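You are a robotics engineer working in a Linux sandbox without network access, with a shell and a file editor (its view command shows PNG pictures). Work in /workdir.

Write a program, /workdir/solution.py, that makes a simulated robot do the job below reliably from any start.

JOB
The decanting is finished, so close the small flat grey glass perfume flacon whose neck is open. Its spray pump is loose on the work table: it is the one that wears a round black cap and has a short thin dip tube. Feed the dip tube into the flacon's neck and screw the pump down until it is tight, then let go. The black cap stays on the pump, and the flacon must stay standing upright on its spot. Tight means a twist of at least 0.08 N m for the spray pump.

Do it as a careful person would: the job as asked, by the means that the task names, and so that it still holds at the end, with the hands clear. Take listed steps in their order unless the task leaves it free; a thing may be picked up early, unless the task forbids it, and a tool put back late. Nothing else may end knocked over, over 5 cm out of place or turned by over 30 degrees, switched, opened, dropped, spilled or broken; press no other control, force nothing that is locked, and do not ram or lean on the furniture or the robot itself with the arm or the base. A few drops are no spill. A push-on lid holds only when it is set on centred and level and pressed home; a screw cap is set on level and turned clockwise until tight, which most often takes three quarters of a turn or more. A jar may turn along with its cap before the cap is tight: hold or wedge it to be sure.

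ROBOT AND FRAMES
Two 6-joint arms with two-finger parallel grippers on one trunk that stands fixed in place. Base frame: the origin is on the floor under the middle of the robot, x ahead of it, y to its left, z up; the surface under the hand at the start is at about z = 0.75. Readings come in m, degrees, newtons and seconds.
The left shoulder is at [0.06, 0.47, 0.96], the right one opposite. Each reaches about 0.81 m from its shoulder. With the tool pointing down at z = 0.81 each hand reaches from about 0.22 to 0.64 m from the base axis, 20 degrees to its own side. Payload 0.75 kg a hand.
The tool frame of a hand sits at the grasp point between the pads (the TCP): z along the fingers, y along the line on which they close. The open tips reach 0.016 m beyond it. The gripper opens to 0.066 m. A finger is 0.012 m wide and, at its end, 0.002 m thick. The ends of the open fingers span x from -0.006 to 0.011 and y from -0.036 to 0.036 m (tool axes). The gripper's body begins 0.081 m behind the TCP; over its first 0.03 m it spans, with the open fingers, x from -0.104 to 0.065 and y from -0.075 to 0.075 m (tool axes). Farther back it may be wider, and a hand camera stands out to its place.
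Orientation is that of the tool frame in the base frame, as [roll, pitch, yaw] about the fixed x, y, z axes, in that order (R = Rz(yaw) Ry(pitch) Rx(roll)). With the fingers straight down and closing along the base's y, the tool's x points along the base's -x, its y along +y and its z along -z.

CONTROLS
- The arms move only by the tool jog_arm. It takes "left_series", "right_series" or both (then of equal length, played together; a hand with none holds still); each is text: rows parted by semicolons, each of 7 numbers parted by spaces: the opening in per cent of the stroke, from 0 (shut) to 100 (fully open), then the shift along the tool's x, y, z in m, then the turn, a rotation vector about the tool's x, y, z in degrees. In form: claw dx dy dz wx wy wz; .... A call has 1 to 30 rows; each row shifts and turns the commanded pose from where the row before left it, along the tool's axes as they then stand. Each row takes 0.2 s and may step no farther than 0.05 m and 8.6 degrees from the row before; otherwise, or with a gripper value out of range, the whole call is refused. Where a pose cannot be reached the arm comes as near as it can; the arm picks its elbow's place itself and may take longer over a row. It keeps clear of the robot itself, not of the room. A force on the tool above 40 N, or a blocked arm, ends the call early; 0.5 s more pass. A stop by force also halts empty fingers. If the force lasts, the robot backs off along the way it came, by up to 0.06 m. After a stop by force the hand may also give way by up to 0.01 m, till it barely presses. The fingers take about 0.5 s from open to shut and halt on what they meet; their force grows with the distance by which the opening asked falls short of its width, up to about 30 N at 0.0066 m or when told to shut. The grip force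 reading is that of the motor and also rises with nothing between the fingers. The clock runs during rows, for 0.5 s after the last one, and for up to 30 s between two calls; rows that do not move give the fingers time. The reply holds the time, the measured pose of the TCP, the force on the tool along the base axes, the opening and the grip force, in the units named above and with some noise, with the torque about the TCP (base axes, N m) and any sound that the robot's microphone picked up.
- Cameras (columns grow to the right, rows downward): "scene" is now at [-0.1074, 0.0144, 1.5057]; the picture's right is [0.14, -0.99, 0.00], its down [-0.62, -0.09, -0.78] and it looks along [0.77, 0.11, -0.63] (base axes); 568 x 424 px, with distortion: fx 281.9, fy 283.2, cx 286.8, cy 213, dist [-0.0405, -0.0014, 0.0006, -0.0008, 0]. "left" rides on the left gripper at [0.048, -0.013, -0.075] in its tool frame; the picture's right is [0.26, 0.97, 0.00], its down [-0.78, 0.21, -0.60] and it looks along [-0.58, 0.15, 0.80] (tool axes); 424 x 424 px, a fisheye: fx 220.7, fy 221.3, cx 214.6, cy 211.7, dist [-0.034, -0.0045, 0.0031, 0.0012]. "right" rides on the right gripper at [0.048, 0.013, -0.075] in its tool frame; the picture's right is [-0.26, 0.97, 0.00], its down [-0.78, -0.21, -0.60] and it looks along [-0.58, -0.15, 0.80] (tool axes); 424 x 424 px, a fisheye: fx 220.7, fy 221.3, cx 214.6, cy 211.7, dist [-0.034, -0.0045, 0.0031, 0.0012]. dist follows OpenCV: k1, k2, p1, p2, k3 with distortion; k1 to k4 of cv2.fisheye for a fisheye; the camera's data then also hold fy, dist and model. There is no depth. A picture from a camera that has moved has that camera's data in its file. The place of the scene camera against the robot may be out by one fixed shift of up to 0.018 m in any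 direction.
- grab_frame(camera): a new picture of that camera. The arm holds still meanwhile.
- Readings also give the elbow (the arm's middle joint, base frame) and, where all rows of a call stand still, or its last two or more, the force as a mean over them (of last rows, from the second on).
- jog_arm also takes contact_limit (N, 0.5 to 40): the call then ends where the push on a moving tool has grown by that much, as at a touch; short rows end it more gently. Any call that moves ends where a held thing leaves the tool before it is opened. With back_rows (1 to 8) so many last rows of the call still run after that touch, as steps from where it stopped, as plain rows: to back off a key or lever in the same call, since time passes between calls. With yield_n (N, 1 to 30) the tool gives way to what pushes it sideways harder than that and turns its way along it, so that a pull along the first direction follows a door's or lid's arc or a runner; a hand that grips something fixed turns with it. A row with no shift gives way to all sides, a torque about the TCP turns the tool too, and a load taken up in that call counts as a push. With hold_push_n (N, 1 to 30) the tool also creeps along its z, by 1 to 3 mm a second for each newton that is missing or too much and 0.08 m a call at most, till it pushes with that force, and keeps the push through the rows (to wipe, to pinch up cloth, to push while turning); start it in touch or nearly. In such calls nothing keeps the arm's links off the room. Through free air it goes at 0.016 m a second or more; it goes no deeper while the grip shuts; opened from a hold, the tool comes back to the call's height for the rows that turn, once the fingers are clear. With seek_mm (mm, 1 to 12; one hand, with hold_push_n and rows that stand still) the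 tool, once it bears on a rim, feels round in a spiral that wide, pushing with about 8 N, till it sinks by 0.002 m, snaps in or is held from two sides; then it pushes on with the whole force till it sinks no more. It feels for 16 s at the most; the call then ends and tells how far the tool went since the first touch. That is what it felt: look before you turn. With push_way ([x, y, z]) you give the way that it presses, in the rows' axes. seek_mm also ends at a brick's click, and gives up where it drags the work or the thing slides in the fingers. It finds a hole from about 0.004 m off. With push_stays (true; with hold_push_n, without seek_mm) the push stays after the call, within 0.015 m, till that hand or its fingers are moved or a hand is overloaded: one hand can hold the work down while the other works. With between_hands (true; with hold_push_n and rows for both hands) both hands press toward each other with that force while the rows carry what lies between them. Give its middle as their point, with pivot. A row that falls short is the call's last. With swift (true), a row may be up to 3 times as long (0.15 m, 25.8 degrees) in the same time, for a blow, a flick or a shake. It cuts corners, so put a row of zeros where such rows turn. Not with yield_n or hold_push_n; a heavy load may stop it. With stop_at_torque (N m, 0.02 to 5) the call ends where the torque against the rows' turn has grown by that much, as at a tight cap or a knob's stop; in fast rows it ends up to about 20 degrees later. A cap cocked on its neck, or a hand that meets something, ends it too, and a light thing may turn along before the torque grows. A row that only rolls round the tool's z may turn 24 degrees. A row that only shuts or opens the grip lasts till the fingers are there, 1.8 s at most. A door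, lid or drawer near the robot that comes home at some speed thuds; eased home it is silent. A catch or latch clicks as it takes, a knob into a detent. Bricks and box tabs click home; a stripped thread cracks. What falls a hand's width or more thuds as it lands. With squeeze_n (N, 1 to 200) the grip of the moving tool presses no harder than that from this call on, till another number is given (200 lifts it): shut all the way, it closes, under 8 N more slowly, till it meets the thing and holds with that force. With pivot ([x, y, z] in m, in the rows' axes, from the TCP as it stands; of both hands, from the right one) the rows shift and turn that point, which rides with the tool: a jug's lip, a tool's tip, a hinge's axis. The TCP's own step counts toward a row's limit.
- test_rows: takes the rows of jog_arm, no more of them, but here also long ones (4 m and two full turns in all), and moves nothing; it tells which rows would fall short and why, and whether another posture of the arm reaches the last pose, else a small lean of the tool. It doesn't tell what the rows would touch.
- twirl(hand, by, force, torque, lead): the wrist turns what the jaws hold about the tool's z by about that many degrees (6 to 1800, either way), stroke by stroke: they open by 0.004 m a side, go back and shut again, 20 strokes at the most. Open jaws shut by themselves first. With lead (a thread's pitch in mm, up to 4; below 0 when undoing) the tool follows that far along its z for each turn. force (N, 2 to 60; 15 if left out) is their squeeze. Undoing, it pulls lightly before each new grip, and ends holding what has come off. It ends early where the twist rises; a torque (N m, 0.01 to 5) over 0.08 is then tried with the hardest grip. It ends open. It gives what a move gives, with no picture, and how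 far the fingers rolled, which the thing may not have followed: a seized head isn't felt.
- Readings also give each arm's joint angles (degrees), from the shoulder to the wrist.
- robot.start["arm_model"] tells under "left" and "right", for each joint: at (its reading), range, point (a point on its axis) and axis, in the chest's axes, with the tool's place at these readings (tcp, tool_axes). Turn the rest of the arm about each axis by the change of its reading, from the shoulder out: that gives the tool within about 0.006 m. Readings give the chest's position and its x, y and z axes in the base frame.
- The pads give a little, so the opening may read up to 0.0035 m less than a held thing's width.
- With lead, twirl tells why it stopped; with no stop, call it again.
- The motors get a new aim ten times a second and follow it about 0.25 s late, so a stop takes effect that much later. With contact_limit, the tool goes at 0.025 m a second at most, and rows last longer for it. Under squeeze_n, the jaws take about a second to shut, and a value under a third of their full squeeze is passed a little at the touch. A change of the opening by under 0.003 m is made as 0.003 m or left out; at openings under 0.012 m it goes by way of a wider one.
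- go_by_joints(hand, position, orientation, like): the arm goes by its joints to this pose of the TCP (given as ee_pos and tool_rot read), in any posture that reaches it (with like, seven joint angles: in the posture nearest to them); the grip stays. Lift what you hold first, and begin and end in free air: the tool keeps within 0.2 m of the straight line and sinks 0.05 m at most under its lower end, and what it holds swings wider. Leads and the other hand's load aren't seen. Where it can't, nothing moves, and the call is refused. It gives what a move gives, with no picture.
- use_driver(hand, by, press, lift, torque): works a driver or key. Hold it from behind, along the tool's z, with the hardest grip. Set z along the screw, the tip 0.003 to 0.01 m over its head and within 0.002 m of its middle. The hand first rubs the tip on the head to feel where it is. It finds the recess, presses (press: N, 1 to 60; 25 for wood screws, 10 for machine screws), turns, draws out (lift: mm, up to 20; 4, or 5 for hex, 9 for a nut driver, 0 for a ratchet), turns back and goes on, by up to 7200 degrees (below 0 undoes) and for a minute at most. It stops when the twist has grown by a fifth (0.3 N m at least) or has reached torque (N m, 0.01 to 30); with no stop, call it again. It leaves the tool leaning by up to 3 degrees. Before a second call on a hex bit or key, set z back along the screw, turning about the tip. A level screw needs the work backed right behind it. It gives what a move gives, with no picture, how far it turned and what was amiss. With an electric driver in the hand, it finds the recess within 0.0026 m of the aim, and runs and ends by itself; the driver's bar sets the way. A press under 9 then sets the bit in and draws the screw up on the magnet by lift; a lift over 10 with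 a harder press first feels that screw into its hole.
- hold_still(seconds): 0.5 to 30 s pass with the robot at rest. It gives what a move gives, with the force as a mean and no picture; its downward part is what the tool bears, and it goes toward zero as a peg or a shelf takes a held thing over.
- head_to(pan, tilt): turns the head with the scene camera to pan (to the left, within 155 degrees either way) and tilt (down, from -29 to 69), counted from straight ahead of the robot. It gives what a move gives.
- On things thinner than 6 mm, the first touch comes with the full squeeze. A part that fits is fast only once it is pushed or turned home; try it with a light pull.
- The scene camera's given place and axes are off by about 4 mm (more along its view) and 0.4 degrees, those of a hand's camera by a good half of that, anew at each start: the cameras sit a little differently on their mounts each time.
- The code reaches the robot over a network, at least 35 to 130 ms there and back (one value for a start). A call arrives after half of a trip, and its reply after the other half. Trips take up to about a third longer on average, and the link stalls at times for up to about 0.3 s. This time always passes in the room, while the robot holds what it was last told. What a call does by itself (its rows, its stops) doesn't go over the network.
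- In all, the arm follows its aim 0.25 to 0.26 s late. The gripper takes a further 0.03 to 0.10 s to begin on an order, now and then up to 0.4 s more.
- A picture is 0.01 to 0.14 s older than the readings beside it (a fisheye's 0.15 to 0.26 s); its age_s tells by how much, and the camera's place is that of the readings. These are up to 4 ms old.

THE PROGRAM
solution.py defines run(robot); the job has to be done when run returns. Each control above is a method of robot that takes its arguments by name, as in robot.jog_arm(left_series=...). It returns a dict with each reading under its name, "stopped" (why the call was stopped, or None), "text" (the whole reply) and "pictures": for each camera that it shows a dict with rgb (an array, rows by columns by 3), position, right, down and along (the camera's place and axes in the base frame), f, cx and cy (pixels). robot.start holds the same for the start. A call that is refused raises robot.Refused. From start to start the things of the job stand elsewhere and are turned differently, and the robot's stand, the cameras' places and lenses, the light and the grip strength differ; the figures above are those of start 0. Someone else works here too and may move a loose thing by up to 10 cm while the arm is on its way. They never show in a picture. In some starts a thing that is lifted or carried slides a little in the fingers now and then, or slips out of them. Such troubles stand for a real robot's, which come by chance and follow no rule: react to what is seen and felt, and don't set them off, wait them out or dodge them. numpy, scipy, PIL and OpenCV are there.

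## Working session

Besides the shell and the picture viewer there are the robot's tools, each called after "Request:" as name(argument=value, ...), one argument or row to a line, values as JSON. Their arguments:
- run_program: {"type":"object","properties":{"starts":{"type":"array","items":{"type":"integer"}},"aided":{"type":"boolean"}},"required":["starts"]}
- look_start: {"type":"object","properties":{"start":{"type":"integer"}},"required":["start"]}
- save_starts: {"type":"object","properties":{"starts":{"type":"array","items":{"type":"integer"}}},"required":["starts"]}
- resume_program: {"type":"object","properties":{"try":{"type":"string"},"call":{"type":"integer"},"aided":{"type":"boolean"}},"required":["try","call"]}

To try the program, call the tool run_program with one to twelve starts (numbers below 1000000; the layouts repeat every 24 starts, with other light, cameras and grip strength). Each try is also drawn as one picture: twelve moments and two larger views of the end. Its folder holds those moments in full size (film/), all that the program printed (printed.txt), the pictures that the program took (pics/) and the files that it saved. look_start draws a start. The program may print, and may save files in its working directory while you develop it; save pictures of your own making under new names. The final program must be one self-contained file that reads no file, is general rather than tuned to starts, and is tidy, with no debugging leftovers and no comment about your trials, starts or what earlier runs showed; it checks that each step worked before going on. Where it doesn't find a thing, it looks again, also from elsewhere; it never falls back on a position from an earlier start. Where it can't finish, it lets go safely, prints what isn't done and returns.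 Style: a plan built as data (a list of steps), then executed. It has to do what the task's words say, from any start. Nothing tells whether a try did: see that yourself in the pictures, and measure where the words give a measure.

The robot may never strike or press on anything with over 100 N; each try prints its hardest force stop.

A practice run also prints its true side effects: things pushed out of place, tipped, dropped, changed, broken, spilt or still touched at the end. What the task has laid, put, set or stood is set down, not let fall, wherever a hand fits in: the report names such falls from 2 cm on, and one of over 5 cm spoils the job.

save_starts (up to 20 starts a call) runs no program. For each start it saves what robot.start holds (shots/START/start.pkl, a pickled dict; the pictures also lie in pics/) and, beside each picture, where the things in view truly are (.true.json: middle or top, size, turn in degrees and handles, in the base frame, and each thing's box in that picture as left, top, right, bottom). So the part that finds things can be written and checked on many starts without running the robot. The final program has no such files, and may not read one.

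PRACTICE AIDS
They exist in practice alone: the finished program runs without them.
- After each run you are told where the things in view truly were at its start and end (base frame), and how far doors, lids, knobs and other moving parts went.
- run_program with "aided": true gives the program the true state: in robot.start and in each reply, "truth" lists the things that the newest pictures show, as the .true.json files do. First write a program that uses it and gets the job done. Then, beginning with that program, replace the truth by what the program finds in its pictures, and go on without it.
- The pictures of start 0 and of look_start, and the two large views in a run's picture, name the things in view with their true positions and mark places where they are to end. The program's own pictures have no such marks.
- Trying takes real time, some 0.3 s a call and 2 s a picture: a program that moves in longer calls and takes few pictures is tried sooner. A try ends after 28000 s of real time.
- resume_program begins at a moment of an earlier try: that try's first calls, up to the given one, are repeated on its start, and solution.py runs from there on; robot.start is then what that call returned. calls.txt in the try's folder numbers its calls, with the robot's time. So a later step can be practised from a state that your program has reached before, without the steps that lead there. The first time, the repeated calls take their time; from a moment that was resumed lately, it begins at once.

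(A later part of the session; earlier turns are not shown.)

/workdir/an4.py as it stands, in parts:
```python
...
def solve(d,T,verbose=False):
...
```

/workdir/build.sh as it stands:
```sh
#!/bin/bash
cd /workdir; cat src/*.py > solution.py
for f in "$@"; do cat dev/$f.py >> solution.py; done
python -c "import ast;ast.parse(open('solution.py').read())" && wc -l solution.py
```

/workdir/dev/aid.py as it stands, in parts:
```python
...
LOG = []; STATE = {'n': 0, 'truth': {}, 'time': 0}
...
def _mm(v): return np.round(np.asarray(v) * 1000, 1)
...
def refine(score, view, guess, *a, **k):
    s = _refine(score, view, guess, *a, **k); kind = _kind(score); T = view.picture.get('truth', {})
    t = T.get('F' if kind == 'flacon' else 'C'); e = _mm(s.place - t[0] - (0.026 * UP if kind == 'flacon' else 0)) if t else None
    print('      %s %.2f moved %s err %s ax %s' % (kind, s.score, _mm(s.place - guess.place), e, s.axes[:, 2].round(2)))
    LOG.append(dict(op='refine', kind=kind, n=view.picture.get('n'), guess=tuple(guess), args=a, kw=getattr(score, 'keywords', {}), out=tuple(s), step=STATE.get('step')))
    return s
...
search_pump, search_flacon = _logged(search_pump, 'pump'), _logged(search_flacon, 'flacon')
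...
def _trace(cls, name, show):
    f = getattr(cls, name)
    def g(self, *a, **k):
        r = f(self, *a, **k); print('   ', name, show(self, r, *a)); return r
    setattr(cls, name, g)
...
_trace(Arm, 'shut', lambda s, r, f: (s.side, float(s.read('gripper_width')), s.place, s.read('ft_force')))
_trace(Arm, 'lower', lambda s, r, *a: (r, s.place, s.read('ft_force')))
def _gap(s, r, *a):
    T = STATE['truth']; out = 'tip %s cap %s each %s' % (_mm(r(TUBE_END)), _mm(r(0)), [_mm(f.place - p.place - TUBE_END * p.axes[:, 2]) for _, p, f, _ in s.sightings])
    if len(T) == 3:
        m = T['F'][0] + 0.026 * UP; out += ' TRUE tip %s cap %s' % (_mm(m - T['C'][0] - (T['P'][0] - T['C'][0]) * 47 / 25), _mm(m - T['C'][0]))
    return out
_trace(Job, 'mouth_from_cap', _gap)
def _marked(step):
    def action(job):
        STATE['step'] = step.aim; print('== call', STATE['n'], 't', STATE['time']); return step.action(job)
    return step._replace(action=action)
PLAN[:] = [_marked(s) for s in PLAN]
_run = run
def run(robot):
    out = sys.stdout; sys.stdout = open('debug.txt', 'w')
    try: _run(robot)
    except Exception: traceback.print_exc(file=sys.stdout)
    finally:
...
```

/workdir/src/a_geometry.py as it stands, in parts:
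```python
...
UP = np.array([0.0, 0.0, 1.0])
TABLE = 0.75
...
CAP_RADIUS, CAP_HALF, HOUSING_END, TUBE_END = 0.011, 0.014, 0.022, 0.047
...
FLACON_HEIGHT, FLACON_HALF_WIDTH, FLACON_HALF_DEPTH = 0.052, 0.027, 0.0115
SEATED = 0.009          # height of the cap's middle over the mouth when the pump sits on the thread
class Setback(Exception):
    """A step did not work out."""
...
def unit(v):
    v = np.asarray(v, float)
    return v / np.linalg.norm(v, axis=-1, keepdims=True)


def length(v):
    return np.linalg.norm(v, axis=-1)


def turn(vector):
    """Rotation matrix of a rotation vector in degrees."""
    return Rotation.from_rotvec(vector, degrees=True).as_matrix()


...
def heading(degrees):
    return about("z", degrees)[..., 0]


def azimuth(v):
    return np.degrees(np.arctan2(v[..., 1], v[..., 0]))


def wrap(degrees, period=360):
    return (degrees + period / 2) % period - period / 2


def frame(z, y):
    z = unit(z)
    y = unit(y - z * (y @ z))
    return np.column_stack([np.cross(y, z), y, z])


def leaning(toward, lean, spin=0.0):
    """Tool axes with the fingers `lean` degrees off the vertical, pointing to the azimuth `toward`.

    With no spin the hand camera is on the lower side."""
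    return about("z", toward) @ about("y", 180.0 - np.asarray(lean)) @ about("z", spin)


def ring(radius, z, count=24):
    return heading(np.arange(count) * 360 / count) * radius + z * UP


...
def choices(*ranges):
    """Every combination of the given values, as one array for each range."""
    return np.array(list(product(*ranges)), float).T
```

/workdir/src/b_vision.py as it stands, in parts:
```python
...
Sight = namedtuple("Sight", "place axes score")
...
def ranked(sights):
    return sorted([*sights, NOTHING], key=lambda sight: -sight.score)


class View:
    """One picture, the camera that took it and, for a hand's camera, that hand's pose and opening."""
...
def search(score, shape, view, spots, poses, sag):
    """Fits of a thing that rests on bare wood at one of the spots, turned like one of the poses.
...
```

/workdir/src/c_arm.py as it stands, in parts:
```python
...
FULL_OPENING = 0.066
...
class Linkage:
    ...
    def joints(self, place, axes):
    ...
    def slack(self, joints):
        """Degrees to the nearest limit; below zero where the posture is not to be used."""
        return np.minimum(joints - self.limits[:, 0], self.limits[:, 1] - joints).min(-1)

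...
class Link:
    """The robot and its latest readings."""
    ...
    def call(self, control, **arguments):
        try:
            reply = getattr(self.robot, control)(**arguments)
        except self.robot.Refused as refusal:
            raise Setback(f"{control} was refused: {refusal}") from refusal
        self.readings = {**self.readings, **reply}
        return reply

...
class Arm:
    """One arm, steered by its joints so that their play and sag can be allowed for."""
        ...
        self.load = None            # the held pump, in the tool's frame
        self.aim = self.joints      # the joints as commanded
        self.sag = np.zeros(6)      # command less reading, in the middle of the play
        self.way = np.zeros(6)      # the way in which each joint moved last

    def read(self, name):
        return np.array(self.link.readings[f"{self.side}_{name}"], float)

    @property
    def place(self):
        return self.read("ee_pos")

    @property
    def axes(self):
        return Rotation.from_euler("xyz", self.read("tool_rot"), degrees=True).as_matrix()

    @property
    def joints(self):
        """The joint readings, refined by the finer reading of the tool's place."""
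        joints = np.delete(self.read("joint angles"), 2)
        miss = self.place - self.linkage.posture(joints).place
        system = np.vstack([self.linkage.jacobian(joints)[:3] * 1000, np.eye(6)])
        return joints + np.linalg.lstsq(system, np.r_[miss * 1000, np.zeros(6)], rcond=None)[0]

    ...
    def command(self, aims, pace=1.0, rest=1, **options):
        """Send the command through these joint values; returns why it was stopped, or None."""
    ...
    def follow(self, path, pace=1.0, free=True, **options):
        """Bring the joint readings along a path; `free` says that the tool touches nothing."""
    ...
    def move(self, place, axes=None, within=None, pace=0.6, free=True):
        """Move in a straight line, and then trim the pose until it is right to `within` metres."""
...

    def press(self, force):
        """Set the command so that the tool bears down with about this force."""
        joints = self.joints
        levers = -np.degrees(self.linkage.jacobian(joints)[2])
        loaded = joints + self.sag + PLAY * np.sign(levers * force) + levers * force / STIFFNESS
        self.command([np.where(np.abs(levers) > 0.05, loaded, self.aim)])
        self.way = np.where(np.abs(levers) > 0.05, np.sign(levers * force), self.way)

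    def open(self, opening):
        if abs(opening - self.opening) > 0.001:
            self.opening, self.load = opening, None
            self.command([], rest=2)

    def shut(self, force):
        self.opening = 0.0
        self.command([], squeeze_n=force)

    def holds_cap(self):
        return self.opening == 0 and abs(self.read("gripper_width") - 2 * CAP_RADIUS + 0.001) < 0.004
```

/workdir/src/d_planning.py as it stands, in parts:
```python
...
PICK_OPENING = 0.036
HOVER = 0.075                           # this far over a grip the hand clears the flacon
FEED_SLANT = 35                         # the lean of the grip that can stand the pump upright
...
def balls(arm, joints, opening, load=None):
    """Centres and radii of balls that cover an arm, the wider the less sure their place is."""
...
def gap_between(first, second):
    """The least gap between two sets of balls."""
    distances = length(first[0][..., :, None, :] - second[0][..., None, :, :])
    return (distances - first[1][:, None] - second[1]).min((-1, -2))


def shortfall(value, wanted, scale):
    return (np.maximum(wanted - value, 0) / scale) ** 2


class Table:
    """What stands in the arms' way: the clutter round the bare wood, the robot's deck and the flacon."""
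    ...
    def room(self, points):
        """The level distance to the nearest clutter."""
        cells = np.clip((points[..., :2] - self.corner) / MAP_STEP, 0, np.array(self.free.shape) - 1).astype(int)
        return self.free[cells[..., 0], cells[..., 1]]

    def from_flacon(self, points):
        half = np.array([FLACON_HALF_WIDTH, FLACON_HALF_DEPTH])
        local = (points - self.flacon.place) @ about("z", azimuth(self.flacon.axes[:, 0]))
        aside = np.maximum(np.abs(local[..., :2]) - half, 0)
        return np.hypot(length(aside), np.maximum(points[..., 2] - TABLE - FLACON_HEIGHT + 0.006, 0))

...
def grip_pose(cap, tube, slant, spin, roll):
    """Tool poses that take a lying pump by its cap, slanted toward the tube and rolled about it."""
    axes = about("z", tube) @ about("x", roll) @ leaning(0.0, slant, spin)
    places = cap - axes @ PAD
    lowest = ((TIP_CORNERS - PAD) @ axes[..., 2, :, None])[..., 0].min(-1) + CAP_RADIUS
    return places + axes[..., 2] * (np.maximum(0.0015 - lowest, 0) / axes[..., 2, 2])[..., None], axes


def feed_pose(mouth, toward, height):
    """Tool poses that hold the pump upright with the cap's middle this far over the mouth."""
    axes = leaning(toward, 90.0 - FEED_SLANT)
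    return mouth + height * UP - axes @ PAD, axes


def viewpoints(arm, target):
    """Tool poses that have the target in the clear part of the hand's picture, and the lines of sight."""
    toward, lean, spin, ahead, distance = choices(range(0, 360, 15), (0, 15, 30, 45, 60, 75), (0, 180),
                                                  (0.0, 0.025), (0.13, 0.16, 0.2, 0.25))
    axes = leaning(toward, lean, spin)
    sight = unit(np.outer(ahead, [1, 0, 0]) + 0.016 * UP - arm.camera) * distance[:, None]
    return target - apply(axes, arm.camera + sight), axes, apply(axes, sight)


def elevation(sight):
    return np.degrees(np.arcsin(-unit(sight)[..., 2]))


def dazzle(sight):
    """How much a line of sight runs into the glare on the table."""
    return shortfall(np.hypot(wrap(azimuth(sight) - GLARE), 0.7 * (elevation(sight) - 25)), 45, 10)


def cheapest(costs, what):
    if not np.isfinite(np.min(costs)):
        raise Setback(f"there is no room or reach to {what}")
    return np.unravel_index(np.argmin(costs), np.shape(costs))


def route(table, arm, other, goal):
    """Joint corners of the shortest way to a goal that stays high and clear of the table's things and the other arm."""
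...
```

View /workdir/m.png

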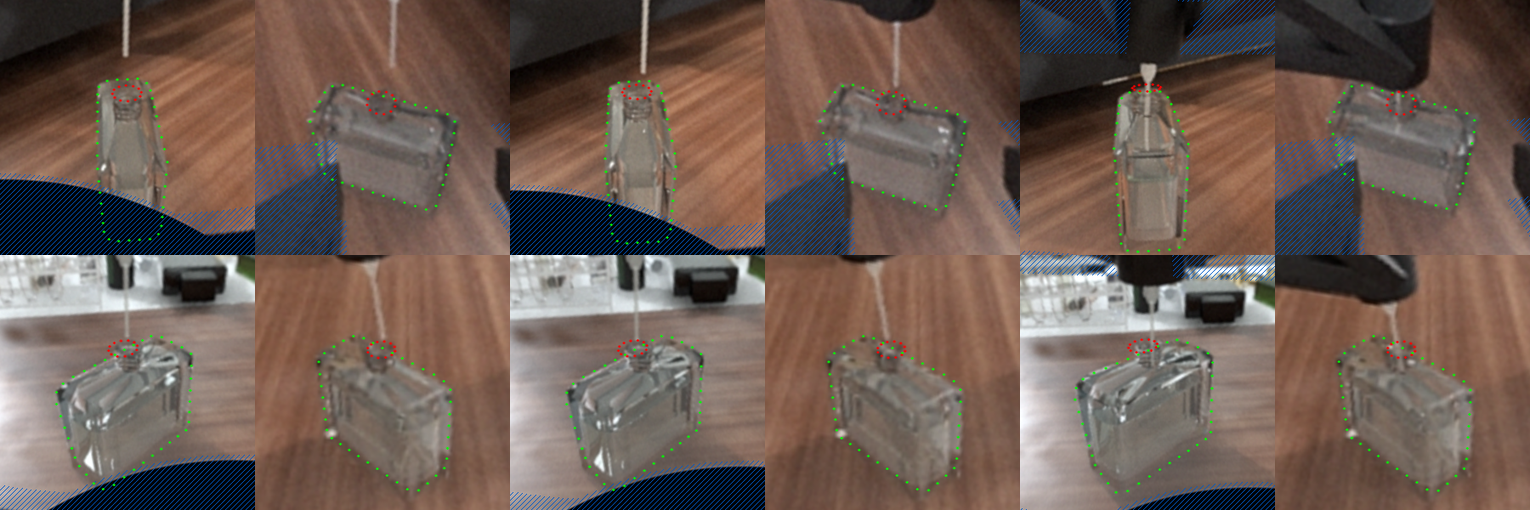

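```bash
cd /workdir; python - <<'E'
s=open('src/c_arm.py').read()
s=s.replace('''    @property
    def held(self):
        """The held pump in the base frame."""
        return Sight(self.place + self.axes @ self.load.place, self.axes @ self.load.axes, self.load.score)

    def in_tool(self, sight):
''','''    def in_base(self, sight):
        return Sight(self.place + self.axes @ sight.place, self.axes @ sight.axes, sight.score)

    def in_tool(self, sight):
''')
s=s.replace('''        self.opening = 0.0
        self.command([], squeeze_n=force)
''','''        self.opening = 0.0
        if self.command([], squeeze_n=force):
            self.command([], squeeze_n=force)
''')
s=s.replace('''    def press(self, force):
        """Set the command so that the tool bears down with about this force."""
''','''    def press(self, force):
        """Set the command so that the tool bears down with about this force; with none, the joints go slack."""
''')
open('src/c_arm.py','w').write(s)

s=open('src/d_planning.py').read()
s=s.replace('''def viewpoints(arm, target):
    """Tool poses that have the target in the clear part of the hand's picture, and the lines of sight."""
    toward, lean, spin, ahead, distance = choices(range(0, 360, 15), (0, 15, 30, 45, 60, 75), (0, 180),
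                                                  (0.0, 0.025), (0.13, 0.16, 0.2, 0.25))
    axes = leaning(toward, lean, spin)
    sight = unit(np.outer(ahead, [1, 0, 0]) + 0.016 * UP - arm.camera) * distance[:, None]
''','''def viewpoints(arm, target):
    """Tool poses that have the target in the part of the hand's picture beyond the fingers, and the lines of sight."""
    toward, lean, spin, distance = choices(range(0, 360, 15), range(0, 81, 10), (0, 180), (0.13, 0.16, 0.2, 0.25))
    axes = leaning(toward, lean, spin)
    sight = unit([0.033, 0, 0.016] - arm.camera) * distance[:, None]
''')
open('src/d_planning.py','w').write(s)
E
cat > src/e_job.py <<'E'


# ---------------------------------------------------------------- the job

WORK_CENTRE, WORK_HALF = np.array([0.42, 0.0, TABLE]), (0.23, 0.32)
COMB = list(product((0.34, 0.49), (0.0, 0.17, -0.17)))
MIDWAY = np.array([0.33, 0.0, TABLE])   # both arms reach here
AROUND = np.arange(0, 360, 10)
FEED_GRIP = (FEED_SLANT, 180, 0)
STAND_OFF = 0.05                        # from this far back the feeding hand sees the whole flacon
PUMP_SEEN, FLACON_SEEN = 0.55, 0.25     # the least scores that confirm a thing where it is expected
PUMP_SURE, FLACON_SURE = 0.7, 0.35      # and those that count anywhere
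PROBES = np.vstack([np.zeros(3), ring(0.0014, 0, 6)[[0, 3, 1, 4, 2, 5]]])


class Job:
    def __init__(self, robot):
        self.link = Link(robot)
        self.arms = [Arm(self.link, side) for side in ("left", "right")]
        self.table = Table(View(robot.start["pictures"]["scene"]))
        self.state = "lost"     # the pump is lost, lying, held, in the neck or tight
        self.pump = None        # where it lies
        self.feeder = None      # the arm that brings it to the neck
        self.lookouts = []      # the flacon and the held pump as each hand's camera sees them
        self.surveys = 0

    def other(self, arm):
        return self.arms[arm is self.arms[0]]

    @property
    def mouth(self):
        return np.r_[self.table.flacon.place[:2], TABLE + FLACON_HEIGHT]

    # ---- moving about

    def travel(self, arm, place, axes):
        goal = arm.linkage.joints(place, axes)
        if arm.linkage.slack(goal) < -9:
            raise Setback(f"the {arm.side} arm cannot reach there")
        arm.follow(route(self.table, arm, self.other(arm), goal), pace=0.7 if arm.load else 1.0)

    def park(self, arm):
        toward = 25 * arm.linkage.sign
        place = arm.linkage.shoulder + 0.25 * heading(toward) + 0.07 * UP
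        if length(place - arm.place) > 0.03:
            self.travel(arm, place, leaning(toward, 0))

    def backdrop_cost(self, target, sights):
        """How poorly a thing would stand out from what lies behind it along these lines of sight."""
        behind = target + sights * ((target[2] - TABLE) / np.maximum(-sights[..., 2:], 0.01))
        return dazzle(sights) + np.minimum(shortfall(self.table.room(behind), 0.03, 0.025), 3)

    def look_at(self, target, distance, slope):
        """A picture of a target, taken by an empty hand from about this distance and elevation."""
        options = []
        for arm in self.arms:
            places, axes, sights = viewpoints(arm, target)
            costs = (self.table.cost(arm, places, axes, FULL_OPENING) + self.backdrop_cost(target, sights)
                     + ((length(sights) - distance) / 0.03) ** 2 + ((elevation(sights) - slope) / 12) ** 2
                     + shortfall(places[:, 2], TABLE + 0.11, 0.005)
                     + np.abs(arm.linkage.joints(places, axes) - arm.joints).max(1) / 100)
            best = np.argmin(costs)
            options.append((np.inf if arm.load else costs[best], arm, places[best], axes[best]))
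        _, arm, place, axes = options[cheapest([option[0] for option in options], "look at the table")[0]]
        self.park(self.other(arm))
        arm.open(FULL_OPENING)
        self.travel(arm, place, axes)
        return arm.view()

    # ---- finding the things

    def find_flacon(self):
        for arm in self.arms:
            self.park(arm)
        self.link.call("head_to", pan=(0, 10, -10)[self.surveys % 3], tilt=52)
        self.surveys += 1
        self.views = [self.link.view("scene")]
        self.table = Table(self.views[0])
        self.table.flacon = self.locate(search_flacon, FLACON_SURE, "the flacon")

    def find_pump(self):
        self.pump = self.locate(search_pump, PUMP_SURE, "the pump")
        self.state = "lying"

    def locate(self, search, sure, name):
        """Follow the head camera's leads, and then comb the table, until a hand's picture shows the thing."""
        leads = [lead.place for lead in search(self.views[0], WORK_CENTRE, WORK_HALF)[:3] if lead.score > 0.15]
        best = ranked(search(view, WORK_CENTRE, WORK_HALF)[0] for view in self.views[1:])[0]
        for lead in leads + COMB:
            if best.score > sure:
                break
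            self.views.append(self.look_at(np.r_[lead[:2], TABLE + 0.02], 0.2, 70))
            best = search(self.views[-1], WORK_CENTRE, WORK_HALF)[0]
        if best.score <= sure:
            raise Setback(f"{name} is not to be seen on the table")
        return best

    def sight_pump(self, view):
        """Find the lying pump in a close picture, near where it was or farther off."""
        for half in (0.05, 0.14):
            self.pump = ranked([search_pump(view, self.pump.place, half)[0], self.pump._replace(score=PUMP_SURE)])[0]
            if self.pump.score > PUMP_SURE:
                return self.follow_pump(view, 0.003)
        raise Setback("the pump is not where it was seen")

    def follow_pump(self, view, doubt):
        self.pump = refine(pump_score, view, self.pump, doubt, 0, spin=3, depth=doubt)
        if self.pump.score < PUMP_SEEN:
            raise Setback("the pump is no longer under the hand")

    def sight_flacon(self, view):
        """The flacon in a close picture, near where it was."""
        sight = search_flacon(view, self.mouth, 0.02)[0]
        if sight.score < FLACON_SEEN or length((sight.place - self.mouth)[:2]) > 0.04:
            raise Setback("the flacon is not where it was seen")
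        return refine(flacon_score, view, sight, 0.003, 2, spin=3, depth=0.004, pitch=2)

    # ---- picking up and laying down

    def lying(self):
        """The lying pump's place and the azimuth of its tube."""
        return self.pump.place, azimuth(self.pump.axes[:, 2])

    def grip_cost(self, arm, cap, tube, slant, spin, roll):
        level = cap * [1, 1, 0] + (TABLE + CAP_RADIUS) * UP
        return self.table.cost(arm, *grip_pose(level, tube, slant, spin, roll), PICK_OPENING, HOVER) + (roll / 10) ** 2

    def feed_costs(self, arm, towards):
        """How awkward it is to feed the tube with the fingers pointing to these azimuths."""
        near = feed_pose(self.mouth, towards, SEATED)
        far = feed_pose(self.mouth - STAND_OFF * heading(towards), towards, TUBE_END + 0.025)
        return (np.maximum(self.table.cost(arm, *near, 0, 0.07, flacon=False), self.table.cost(arm, *far, 0, flacon=False))
                + self.backdrop_cost(self.mouth, heading(towards) - 0.6 * UP))

    def plan_feed_grip(self):
        """The arm and grip that take the pump as it lies so that it can be stood upright over the neck."""
        costs = [self.grip_cost(arm, *self.lying(), *FEED_GRIP) + self.feed_costs(arm, AROUND).min()
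                 for arm in self.arms]
        return min(costs), self.arms[np.argmin(costs)], FEED_GRIP

    def staging_spots(self):
        """Places and azimuths at which the pump would lie well for the feeding grip, with their costs."""
        x, y, tubes = choices(np.arange(0.27, 0.48, 0.03), np.arange(-0.24, 0.25, 0.03), range(0, 360, 15))
        spots = np.column_stack([x, y, np.full_like(x, TABLE + CAP_RADIUS)])
        costs = np.min([np.maximum(*(self.grip_cost(arm, spots, tubes + off, *FEED_GRIP) for off in (-10, 10)))
                        + self.feed_costs(arm, AROUND).min() for arm in self.arms], 0)
        costs = np.minimum(costs, 25 + 100 * length(spots - MIDWAY))
        for point in (spots, spots + TUBE_END * heading(tubes), spots - 0.1 * heading(tubes)):
            costs += shortfall(self.table.from_flacon(point), 0.07, 0.02)
        costs += shortfall(self.table.room(spots), 0.07, 0.02) + length(spots - self.pump.place) / 0.3
        few = np.argsort(costs)[:600]
        return spots[few], tubes[few], costs[few]

    def plan_carry(self):
        """The arm and grip that can take the pump as it lies and lay it on a good staging spot."""
        spots, tubes, costs = self.staging_spots()
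        grips = choices(range(-50, 41, 5), (0, 180), (-16, -8, 0, 8, 16))
        plans = []
        for arm in self.arms:
            picks = self.grip_cost(arm, *self.lying(), *grips) + (grips[0] / 30) ** 2
            for k in np.argsort(picks)[:12]:
                onward = (costs + self.grip_cost(arm, spots, tubes, *grips[:, k])).min()
                plans.append((picks[k] + onward, arm, tuple(grips[:, k])))
        return min(plans, key=lambda plan: plan[0])

    def hover_over_pump(self, planner):
        """Hover over the pump and plan anew by what the hand sees, until the plan holds; gives its arm and grip."""
        plan = planner()
        for _ in range(4):
            cost, arm, grip = plan
            cheapest([cost], "take the pump")
            self.park(self.other(arm))
            arm.open(FULL_OPENING)
            cap, tube = self.lying()
            place, axes = grip_pose(cap, tube, *grip)
            self.travel(arm, np.r_[place[:2], TABLE + 0.018 + HOVER], axes)
            view = arm.view()
            self.sight_pump(view)
            flacon = search_flacon(view, self.pump.place, 0.12)[0]
            if flacon.score > FLACON_SURE:
                self.table.flacon = flacon
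            plan = planner()
            near = length((self.pump.place - cap)[:2]) < 0.03 and abs(wrap(self.lying()[1] - tube)) < 20
            if near and self.grip_cost(arm, *self.lying(), *grip) < min(cost, plan[0]) + 3:
                return arm, grip
        raise Setback("the hand does not come to rest over the pump")

    def pick_up(self, arm, grip):
        """Go down round the cap until the fingertips touch the table, grip it and lift it."""
        arm.open(PICK_OPENING)
        for height, within, doubt in ((0.06, None, None), (0.028, 0.002, 0.004), (0.011, 0.001, 0.002)):
            place, axes = grip_pose(*self.lying(), *grip)
            arm.move(place + height * UP, axes, within)
            if doubt:
                self.follow_pump(arm.view(), doubt)
        place, axes = grip_pose(*self.lying(), *grip)
        arm.move(place + 0.007 * UP, axes, free=False)
        arm.lower(0.014)
        arm.press(0)
        self.follow_pump(arm.view(), 0.0015)
        load = arm.in_tool(self.pump)
        arm.shut(25)
        if not arm.holds_cap():
            raise Setback("the fingers missed the cap")
        arm.load = Sight(load.place * [1, 0, 1], frame(load.axes[:, 2] * [1, 0, 1], np.array([0, 1.0, 0])), 0)
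        arm.move(arm.place + HOVER * UP)
        arm.load = arm.in_tool(self.see_load(arm, arm.view()))
        if arm.load.score < PUMP_SEEN:
            raise Setback("the pump is not to be seen in the fingers")

    def see_load(self, arm, view, shown=TUBE_END):
        """The pump in the fingers, as it sat there before unless it has plainly shifted."""
        if not arm.holds_cap():
            raise Setback("the pump has slipped out of the fingers")
        score, before = partial(pump_score, shown=shown), arm.in_base(arm.load)
        same, shifted = refine(score, view, before, 0.0005, 0.5, 0.5), refine(score, view, before, 0.003, 3, 3)
        return shifted if shifted.score > same.score + 0.1 else same

    def lay_down(self, arm, spot, axes):
        """Set the held pump down with its cap on a spot and leave it there."""
        place = spot - axes @ arm.load.place
        self.travel(arm, place + HOVER * UP, axes)
        arm.load = arm.in_tool(self.see_load(arm, arm.view()))
        arm.move(spot - axes @ arm.load.place + 0.012 * UP, axes, free=False)
        if not arm.lower(0.035, 0.0025):
            raise Setback("the table does not take the pump")
        arm.press(0)
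        self.pump = arm.in_base(arm.load)
        arm.open(2 * CAP_RADIUS + 0.006)
        arm.open(PICK_OPENING)
        arm.move(arm.place + HOVER * UP)
        self.sight_pump(arm.view())

    def stage_pump(self):
        """Lay the pump anew until one of the arms can take it with the feeding grip."""
        for _ in range(3):
            if self.plan_feed_grip()[0] < 8:
                return
            arm, grip = self.hover_over_pump(self.plan_carry)
            self.pick_up(arm, grip)
            spots, tubes, costs = self.staging_spots()
            best = cheapest(costs + self.grip_cost(arm, spots, tubes, *grip), "lay the pump down")
            self.lay_down(arm, spots[best], grip_pose(spots[best], tubes[best], *grip)[1])
        raise Setback("the pump does not come to lie within reach")

    def take_pump(self):
        self.feeder, grip = self.hover_over_pump(self.plan_feed_grip)
        self.pick_up(self.feeder, grip)
        self.state = "held"

    # ---- feeding the tube into the neck

    def plan_feed(self):
        """The azimuth to which the feeder's fingers point, and a pose from which the other hand looks across them."""
        arm, watcher, mouth = self.feeder, self.other(self.feeder), self.mouth
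        places, axes, sights = viewpoints(watcher, mouth)
        views = (self.table.cost(watcher, places, axes, FULL_OPENING) + self.backdrop_cost(mouth + 0.015 * UP, sights)
                 + (length(sights) / 0.12) ** 2 + ((elevation(sights) - 30) / 10) ** 2)
        few = np.argsort(views)[:200]
        cover = balls(watcher, watcher.linkage.joints(places[few], axes[few]), FULL_OPENING)
        lines = mouth - sights[few, None] * np.linspace(0.3, 1, 8)[:, None], np.full(8, 0.012)
        costs = self.feed_costs(arm, AROUND)[:, None] + views[few]
        for row, toward in zip(costs, AROUND):
            row += ((1 - np.abs(np.sin(np.radians(azimuth(sights[few]) - toward)))) / 0.15) ** 2
            own = [balls(arm, arm.linkage.joints(*feed_pose(mouth - back * heading(toward), toward, height)), 0)
                   for back, height in ((0, SEATED), (0, 0.05), (0, 0.08), (STAND_OFF, 0.07))]
            gap = np.min([gap_between(cover, each) for each in own], 0)
            row += np.where(gap > 0.015, shortfall(gap, 0.04, 0.01), np.inf)
            row += shortfall(gap_between(lines, own[1]), 0.005, 0.005)
        i, k = cheapest(costs, "feed the tube and watch it")
        return AROUND[i], places[few[k]], axes[few[k]]

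    def come_over_neck(self):
        """Hold the pump upright over the flacon, with the other hand's camera looking on."""
        arm, watcher = self.feeder, self.other(self.feeder)
        toward, *watching = self.plan_feed()
        axes = feed_pose(self.mouth, toward, 0)[1]
        axes = righting(axes @ arm.load.axes[:, 2]) @ axes
        self.park(watcher)
        watcher.open(FULL_OPENING)
        self.travel(arm, self.mouth + (TUBE_END + 0.025) * UP - STAND_OFF * heading(toward) - axes @ arm.load.place, axes)
        self.travel(watcher, *watching)
        watched, flacon = (self.sight_flacon(hand.view()) for hand in (watcher, arm))
        arm.move(flacon.place + (TUBE_END + 0.018) * UP - axes @ arm.load.place, axes, 0.002)
        self.table.flacon = refine(flacon_score, arm.view(), flacon, 0.004, 1.5, spin=2, depth=0.003)
        shifted = arm.in_base(arm.load).place + watched.place - self.table.flacon.place
        pump = refine(pump_score, watcher.view(), arm.in_base(arm.load)._replace(place=shifted), 0.006, 5)
        self.watched = watched, arm.in_tool(pump)

    def sight_mouth(self, shown):
        """The way from the cap to the mouth and the tube's direction, by the pictures of both hands.

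        Each camera tells well how the neck lies to the side of the tube, and little else."""
        arm, view = self.feeder, self.feeder.view()
        self.table.flacon = refine(flacon_score, view, self.table.flacon, 0.002, 0.5, spin=1)
        sightings = [(view.eye, self.see_load(arm, view, shown), self.table.flacon)]
        view, (flacon, load) = self.other(arm).view(), self.watched
        flacon = refine(flacon_score, view, flacon, 0.001, 0.3, spin=1)
        pump = refine(partial(pump_score, shown=shown), view, arm.in_base(load), 0.002, 2 if shown == TUBE_END else 0.5)
        sightings.append((view.eye, pump, flacon))
        self.watched = flacon, arm.in_tool(pump)
        if min(flacon.score, self.table.flacon.score) < 0.6 * FLACON_SEEN or pump.score < PUMP_SEEN:
            raise Setback("the neck or the tube is out of sight")
        axes = arm.in_base(arm.load).axes
        ways, ups = [], [(np.eye(3) / 6 ** 2, UP @ axes)]
        for eye, pump, flacon in sightings:
            basis = pump.axes.T @ frame(flacon.place - eye, pump.axes[:, 2])
            ways.append((basis / np.square([0.0003, 0.003, 0.02]) @ basis.T, (flacon.place - pump.place) @ pump.axes))
            ups.append((np.outer(basis[:, 0], basis[:, 0]) / 1.5 ** 2, flacon.axes[:, 2] @ pump.axes))
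        way, up = (np.linalg.solve(sum(w for w, _ in pairs), sum(w @ v for w, v in pairs)) for pairs in (ways, ups))
        axes = righting(-axes @ unit(up)) @ axes
        self.sightings = sightings
        return axes @ way, axes[:, 2]

    def feed_tube(self):
        """Stand the pump upright with its tube over the mouth, and lower the tube halfway in."""
        arm = self.feeder
        for attempt in range(7):
            way, tube = self.sight_mouth(TUBE_END)
            miss, lean = length((way - TUBE_END * tube)[:2]), np.degrees(length(tube[:2]))
            if miss < 0.0012 and lean < 2 + attempt / 2 and -way[2] < TUBE_END + 0.012:
                break
            axes = righting(tube) @ arm.axes if lean > 2 else arm.axes
            over = way + (TUBE_END + 0.008 + min(miss, 0.008) / 2) * UP + (0 if lean > 2 else TUBE_END * (-UP - tube))
            arm.move(arm.in_base(arm.load).place + over - axes @ arm.load.place, axes, 0.0007)
        else:
            raise Setback("the tube's tip does not settle over the mouth")
        arm.move(arm.place + way - 0.037 * tube, free=False)

    def sink_housing(self):
        """Lower the pump's housing into the mouth, trying spots round the aim while it lands on the rim."""
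        arm = self.feeder
        way, tube = self.sight_mouth(0.033)
        if length(np.cross(way, tube)) > 0.005 or -way[2] > 0.043:
            raise Setback("the tube is not in the neck")
        rim = arm.place + way - HOUSING_END * tube
        start, axes = rim + 0.005 * UP, arm.axes
        for probe in PROBES:
            arm.move(start + probe, axes, 0.0005, free=False)
            arm.lower(arm.place[2] - rim[2] + HOUSING_END - SEATED + 0.003)
            if arm.place[2] < rim[2] - 0.0055:
                return
            start[2] = arm.place[2] + 0.0025
            arm.move(np.r_[arm.place[:2], start[2]], axes, free=False)
        raise Setback("the pump does not go down into the neck")

    def leave_pump(self):
        arm = self.feeder
        arm.press(0)
        arm.open(2 * CAP_RADIUS + 0.004)
        arm.open(0.044)
        self.state = "in the neck"
        arm.move(arm.place + 0.06 * UP - 0.02 * arm.axes[:, 2])
E
cat > src/h_plan.py <<'E'


# ---------------------------------------------------------------- the plan

Step = namedtuple("Step", "aim action")

PLAN = [
    Step("find the flacon", Job.find_flacon),
    Step("find the pump", Job.find_pump),
    Step("lay the pump within reach", Job.stage_pump),
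    Step("take the pump by its cap", Job.take_pump),
    Step("hold the pump over the neck", Job.come_over_neck),
    Step("feed the tube into the neck", Job.feed_tube),
    Step("sink the pump onto the neck", Job.sink_housing),
    Step("leave the pump on the neck", Job.leave_pump),
    Step("look", lambda job: job.other(job.feeder).view()),
]


def run(robot):
    job = Job(robot)
    for step in PLAN:
        print(step.aim)
        try:
            step.action(job)
        except Setback as setback:
            print("not done:", setback)
            return
E
python - <<'E'
s=open('/workdir/src/a_geometry.py').read()
s=s.replace('''def leaning(''','''def righting(direction):
    """The least rotation that points a downward direction straight down."""
    return turn(np.degrees(np.cross(direction, -UP)))


def leaning(''')
open('/workdir/src/a_geometry.py','w').write(s)
s=open('/workdir/dev/aid.py').read()
a=s.index('def _gap'); b=s.index('def _marked')
s=s[:a]+'''def _gap(s, r, *a):
    T = STATE['truth']; out = 'way %s tube %s' % (_mm(r[0]), r[1].round(3))
    if len(T) == 3: out += ' TRUE %s %s t%s' % (_mm(T['F'][0] + 0.026 * UP - T['C'][0]), unit(T['P'][0] - T['C'][0]).round(2), T['C'][2])
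    LOG.append(dict(op='mouth', n=STATE['n'], sightings=[(e, tuple(p), tuple(f)) for e, p, f in s.sightings], out=r))
    return out
_trace(Job, 'sight_mouth', _gap)
_trace(Arm, 'move', lambda s, r, p, *a: '%s to %s miss %s F %s call %d' % (s.side, _mm(p), _mm(s.place - p), s.read('ft_force').round(0), STATE['n']) if not STATE.get('lower') else '\\b')
_lower = Arm.lower
def lower(self, *a, **k):
    STATE['lower'] = True; out = sys.stdout; sys.stdout = open('/dev/null', 'w'); z = self.place[2]
    try: r = _lower(self, *a, **k)
    finally: STATE['lower'] = False; sys.stdout = out
    print('    lower', r, 'by %.1f' % ((z - self.place[2]) * 1e3), _mm(self.place), self.read('ft_force').round(0), 'call', STATE['n']); return r
Arm.lower = lower
_trace(Arm, 'press', lambda s, r, f: '%s %s F %s' % (f, _mm(s.place), s.read('ft_force').round(0)))
'''+s[b:]
s=s.replace("_trace(Arm, 'lower', lambda s, r, *a: (r, s.place, s.read('ft_force')))\n","")
open('/workdir/dev/aid.py','w').write(s)
E
cat t_plan.py; ./build.sh aid
```

```text
from tools import *
import time
exec(source('abcde'))
class R: pass
for i in range(24):
    st=pickle.load(open(f'shots/{i}/start.pkl','rb')); r=R(); r.start=st; J=Job(r); T=shot_truth(i); t0=time.time()
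    f=T['small perfume flacon']; p=T['round flacon cap']; mouth=np.array(f['centre'])+UP*.026; J.table.flacon=Sight(mouth,about('z',f['yaw']),1)
    J.pump=Sight(np.array(p['centre']),frame(heading(p['yaw']-90),UP),1)
    out='%2d'%i
    for k in range(3):
        c,a,g=J.plan_feed_grip()
        if c<8: break
        c,a,g=J.plan_carry(); spots,tubes,costs=J.staging_spots(); b=np.argmin(costs+J.grip_cost(a,spots,tubes,*g))
        out+=' carry %s %.1f %s -> %s %d'%(a.side[0],c,[int(x) for x in g],spots[b][:2].round(2),tubes[b]); J.pump=Sight(spots[b],frame(heading(tubes[b]),UP),1)
    J.feeder=a; tw,P,A=J.plan_feed(); w=J.other(a); s=mouth-(P+A@w.camera)
    print(out,'| feed %s %.1f %d'%(a.side[0],c,wrap(tw)),'watch az %.0f el %.0f d %.2f lean %.0f camup %.1f'%(azimuth(s),elevation(s),length(s),np.degrees(np.arccos(-A[2,2])),A[2,0]),'%.1fs'%(time.time()-t0))
1203 solution.py
```

```bash
cd /workdir; python - <<'E'
s=open('src/e_job.py').read()
s=s.replace('''            axes = righting(tube) @ arm.axes if lean > 2 else arm.axes
            over = way + (TUBE_END + 0.008 + min(miss, 0.008) / 2) * UP + (0 if lean > 2 else TUBE_END * (-UP - tube))
''','''            axes, tube = (righting(tube) @ arm.axes, -UP) if lean > 2 else (arm.axes, tube)
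            over = way + (0.007 + min(miss, 0.008) / 2) * UP - TUBE_END * tube
''')
open('src/e_job.py','w').write(s)
E
python t_plan.py; ./build.sh aid
```

```text
 0 carry r 7.8 [-10, 0, -16] -> [ 0.42 -0.15] 330 | feed r 0.0 100 watch az -6 el 30 d 0.20 lean 50 camup -0.8 0.8s
 1 carry l 0.7 [-20, 0, 0] -> [0.42 0.09] 30 | feed l 0.0 -30 watch az 85 el 39 d 0.16 lean 60 camup 0.9 0.8s
 2 carry l 0.6 [-20, 0, 0] -> [0.42 0.  ] 90 | feed r 0.0 160 watch az -100 el 39 d 0.16 lean 60 camup 0.9 0.8s
 3 carry l 12.3 [-20, 0, 16] -> [ 0.36 -0.03] 105 | feed r 0.0 90 watch az -21 el 30 d 0.20 lean 50 camup -0.8 0.8s
 4 carry l 1.2 [-15, 0, 0] -> [0.45 0.18] 30 | feed l 0.0 -10 watch az 96 el 30 d 0.20 lean 50 camup -0.8 0.8s
 5 carry l 3.1 [-40, 180, 0] -> [0.39 0.09] 60 | feed l 0.4 -30 watch az 85 el 39 d 0.16 lean 60 camup 0.9 0.8s
 6 carry l 4.7 [5, 0, -8] -> [0.45 0.15] 15 | feed l 0.0 -10 watch az 96 el 30 d 0.20 lean 50 camup -0.8 0.8s
 7 carry l 1.3 [-30, 180, 0] -> [0.45 0.  ] 90 | feed r 0.0 80 watch az -40 el 39 d 0.16 lean 60 camup 0.9 0.8s
 8 carry l 0.8 [-20, 0, 0] -> [0.42 0.09] 30 | feed l 0.0 -120 watch az 130 el 39 d 0.16 lean 60 camup 0.9 0.8s
 9 carry l 0.6 [-20, 0, 0] -> [0.42 0.03] 90 | feed r 0.0 130 watch az -130 el 39 d 0.16 lean 60 camup 0.9 0.7s
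10 carry l 0.9 [-20, 180, 0] -> [0.42 0.09] 30 | feed l 0.0 -10 watch az 96 el 30 d 0.20 lean 50 camup -0.8 0.7s
11 carry l 1.4 [-30, 180, 0] -> [0.45 0.  ] 90 | feed r 0.0 130 watch az -130 el 39 d 0.16 lean 60 camup 0.9 0.7s
12 carry l 0.8 [-20, 0, 0] -> [0.42 0.09] 30 | feed l 0.1 -30 watch az 85 el 39 d 0.16 lean 60 camup 0.9 0.7s
13 carry l 0.9 [-20, 0, 0] -> [0.39 0.09] 60 | feed l 0.8 -30 watch az 81 el 30 d 0.20 lean 50 camup -0.8 0.7s
14 carry l 3.6 [-35, 0, 0] -> [0.39 0.09] 225 | feed l 0.0 -10 watch az 96 el 30 d 0.20 lean 50 camup -0.8 0.7s
15 carry l 1.4 [-30, 180, 0] -> [0.45 0.  ] 90 | feed r 0.0 130 watch az -130 el 39 d 0.16 lean 60 camup 0.9 0.7s
16 carry l 0.3 [-10, 0, 0] -> [0.45 0.12] 270 | feed l 0.0 -10 watch az 96 el 30 d 0.20 lean 50 camup -0.8 0.7s
17 carry l 1.3 [-30, 180, 0] -> [0.45 0.  ] 90 | feed r 0.0 130 watch az -130 el 39 d 0.16 lean 60 camup 0.9 0.7s
18 carry l 1.4 [-15, 0, 0] -> [0.42 0.12] 15 | feed l 0.0 -10 watch az 96 el 30 d 0.20 lean 50 camup -0.8 0.8s
19 carry l 0.8 [-20, 0, 0] -> [0.42 0.09] 30 | feed l 0.0 -30 watch az 85 el 39 d 0.16 lean 60 camup 0.9 0.8s
20 carry l 1.6 [-30, 180, 0] -> [ 0.36 -0.06] 105 | feed r 0.0 80 watch az -40 el 39 d 0.16 lean 60 camup 0.9 0.8s
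21 carry l 0.7 [-20, 0, 0] -> [0.45 0.  ] 90 | feed r 0.0 130 watch az -130 el 39 d 0.16 lean 60 camup 0.9 0.8s
22 carry l 0.7 [-20, 180, 0] -> [ 0.42 -0.03] 105 | feed r 0.0 120 watch az -130 el 39 d 0.16 lean 60 camup 0.9 0.8s
23 carry l 0.3 [-10, 0, 0] -> [0.45 0.12] 270 | feed l 0.0 -20 watch az 81 el 30 d 0.20 lean 50 camup -0.8 0.8s
1203 solution.py
```

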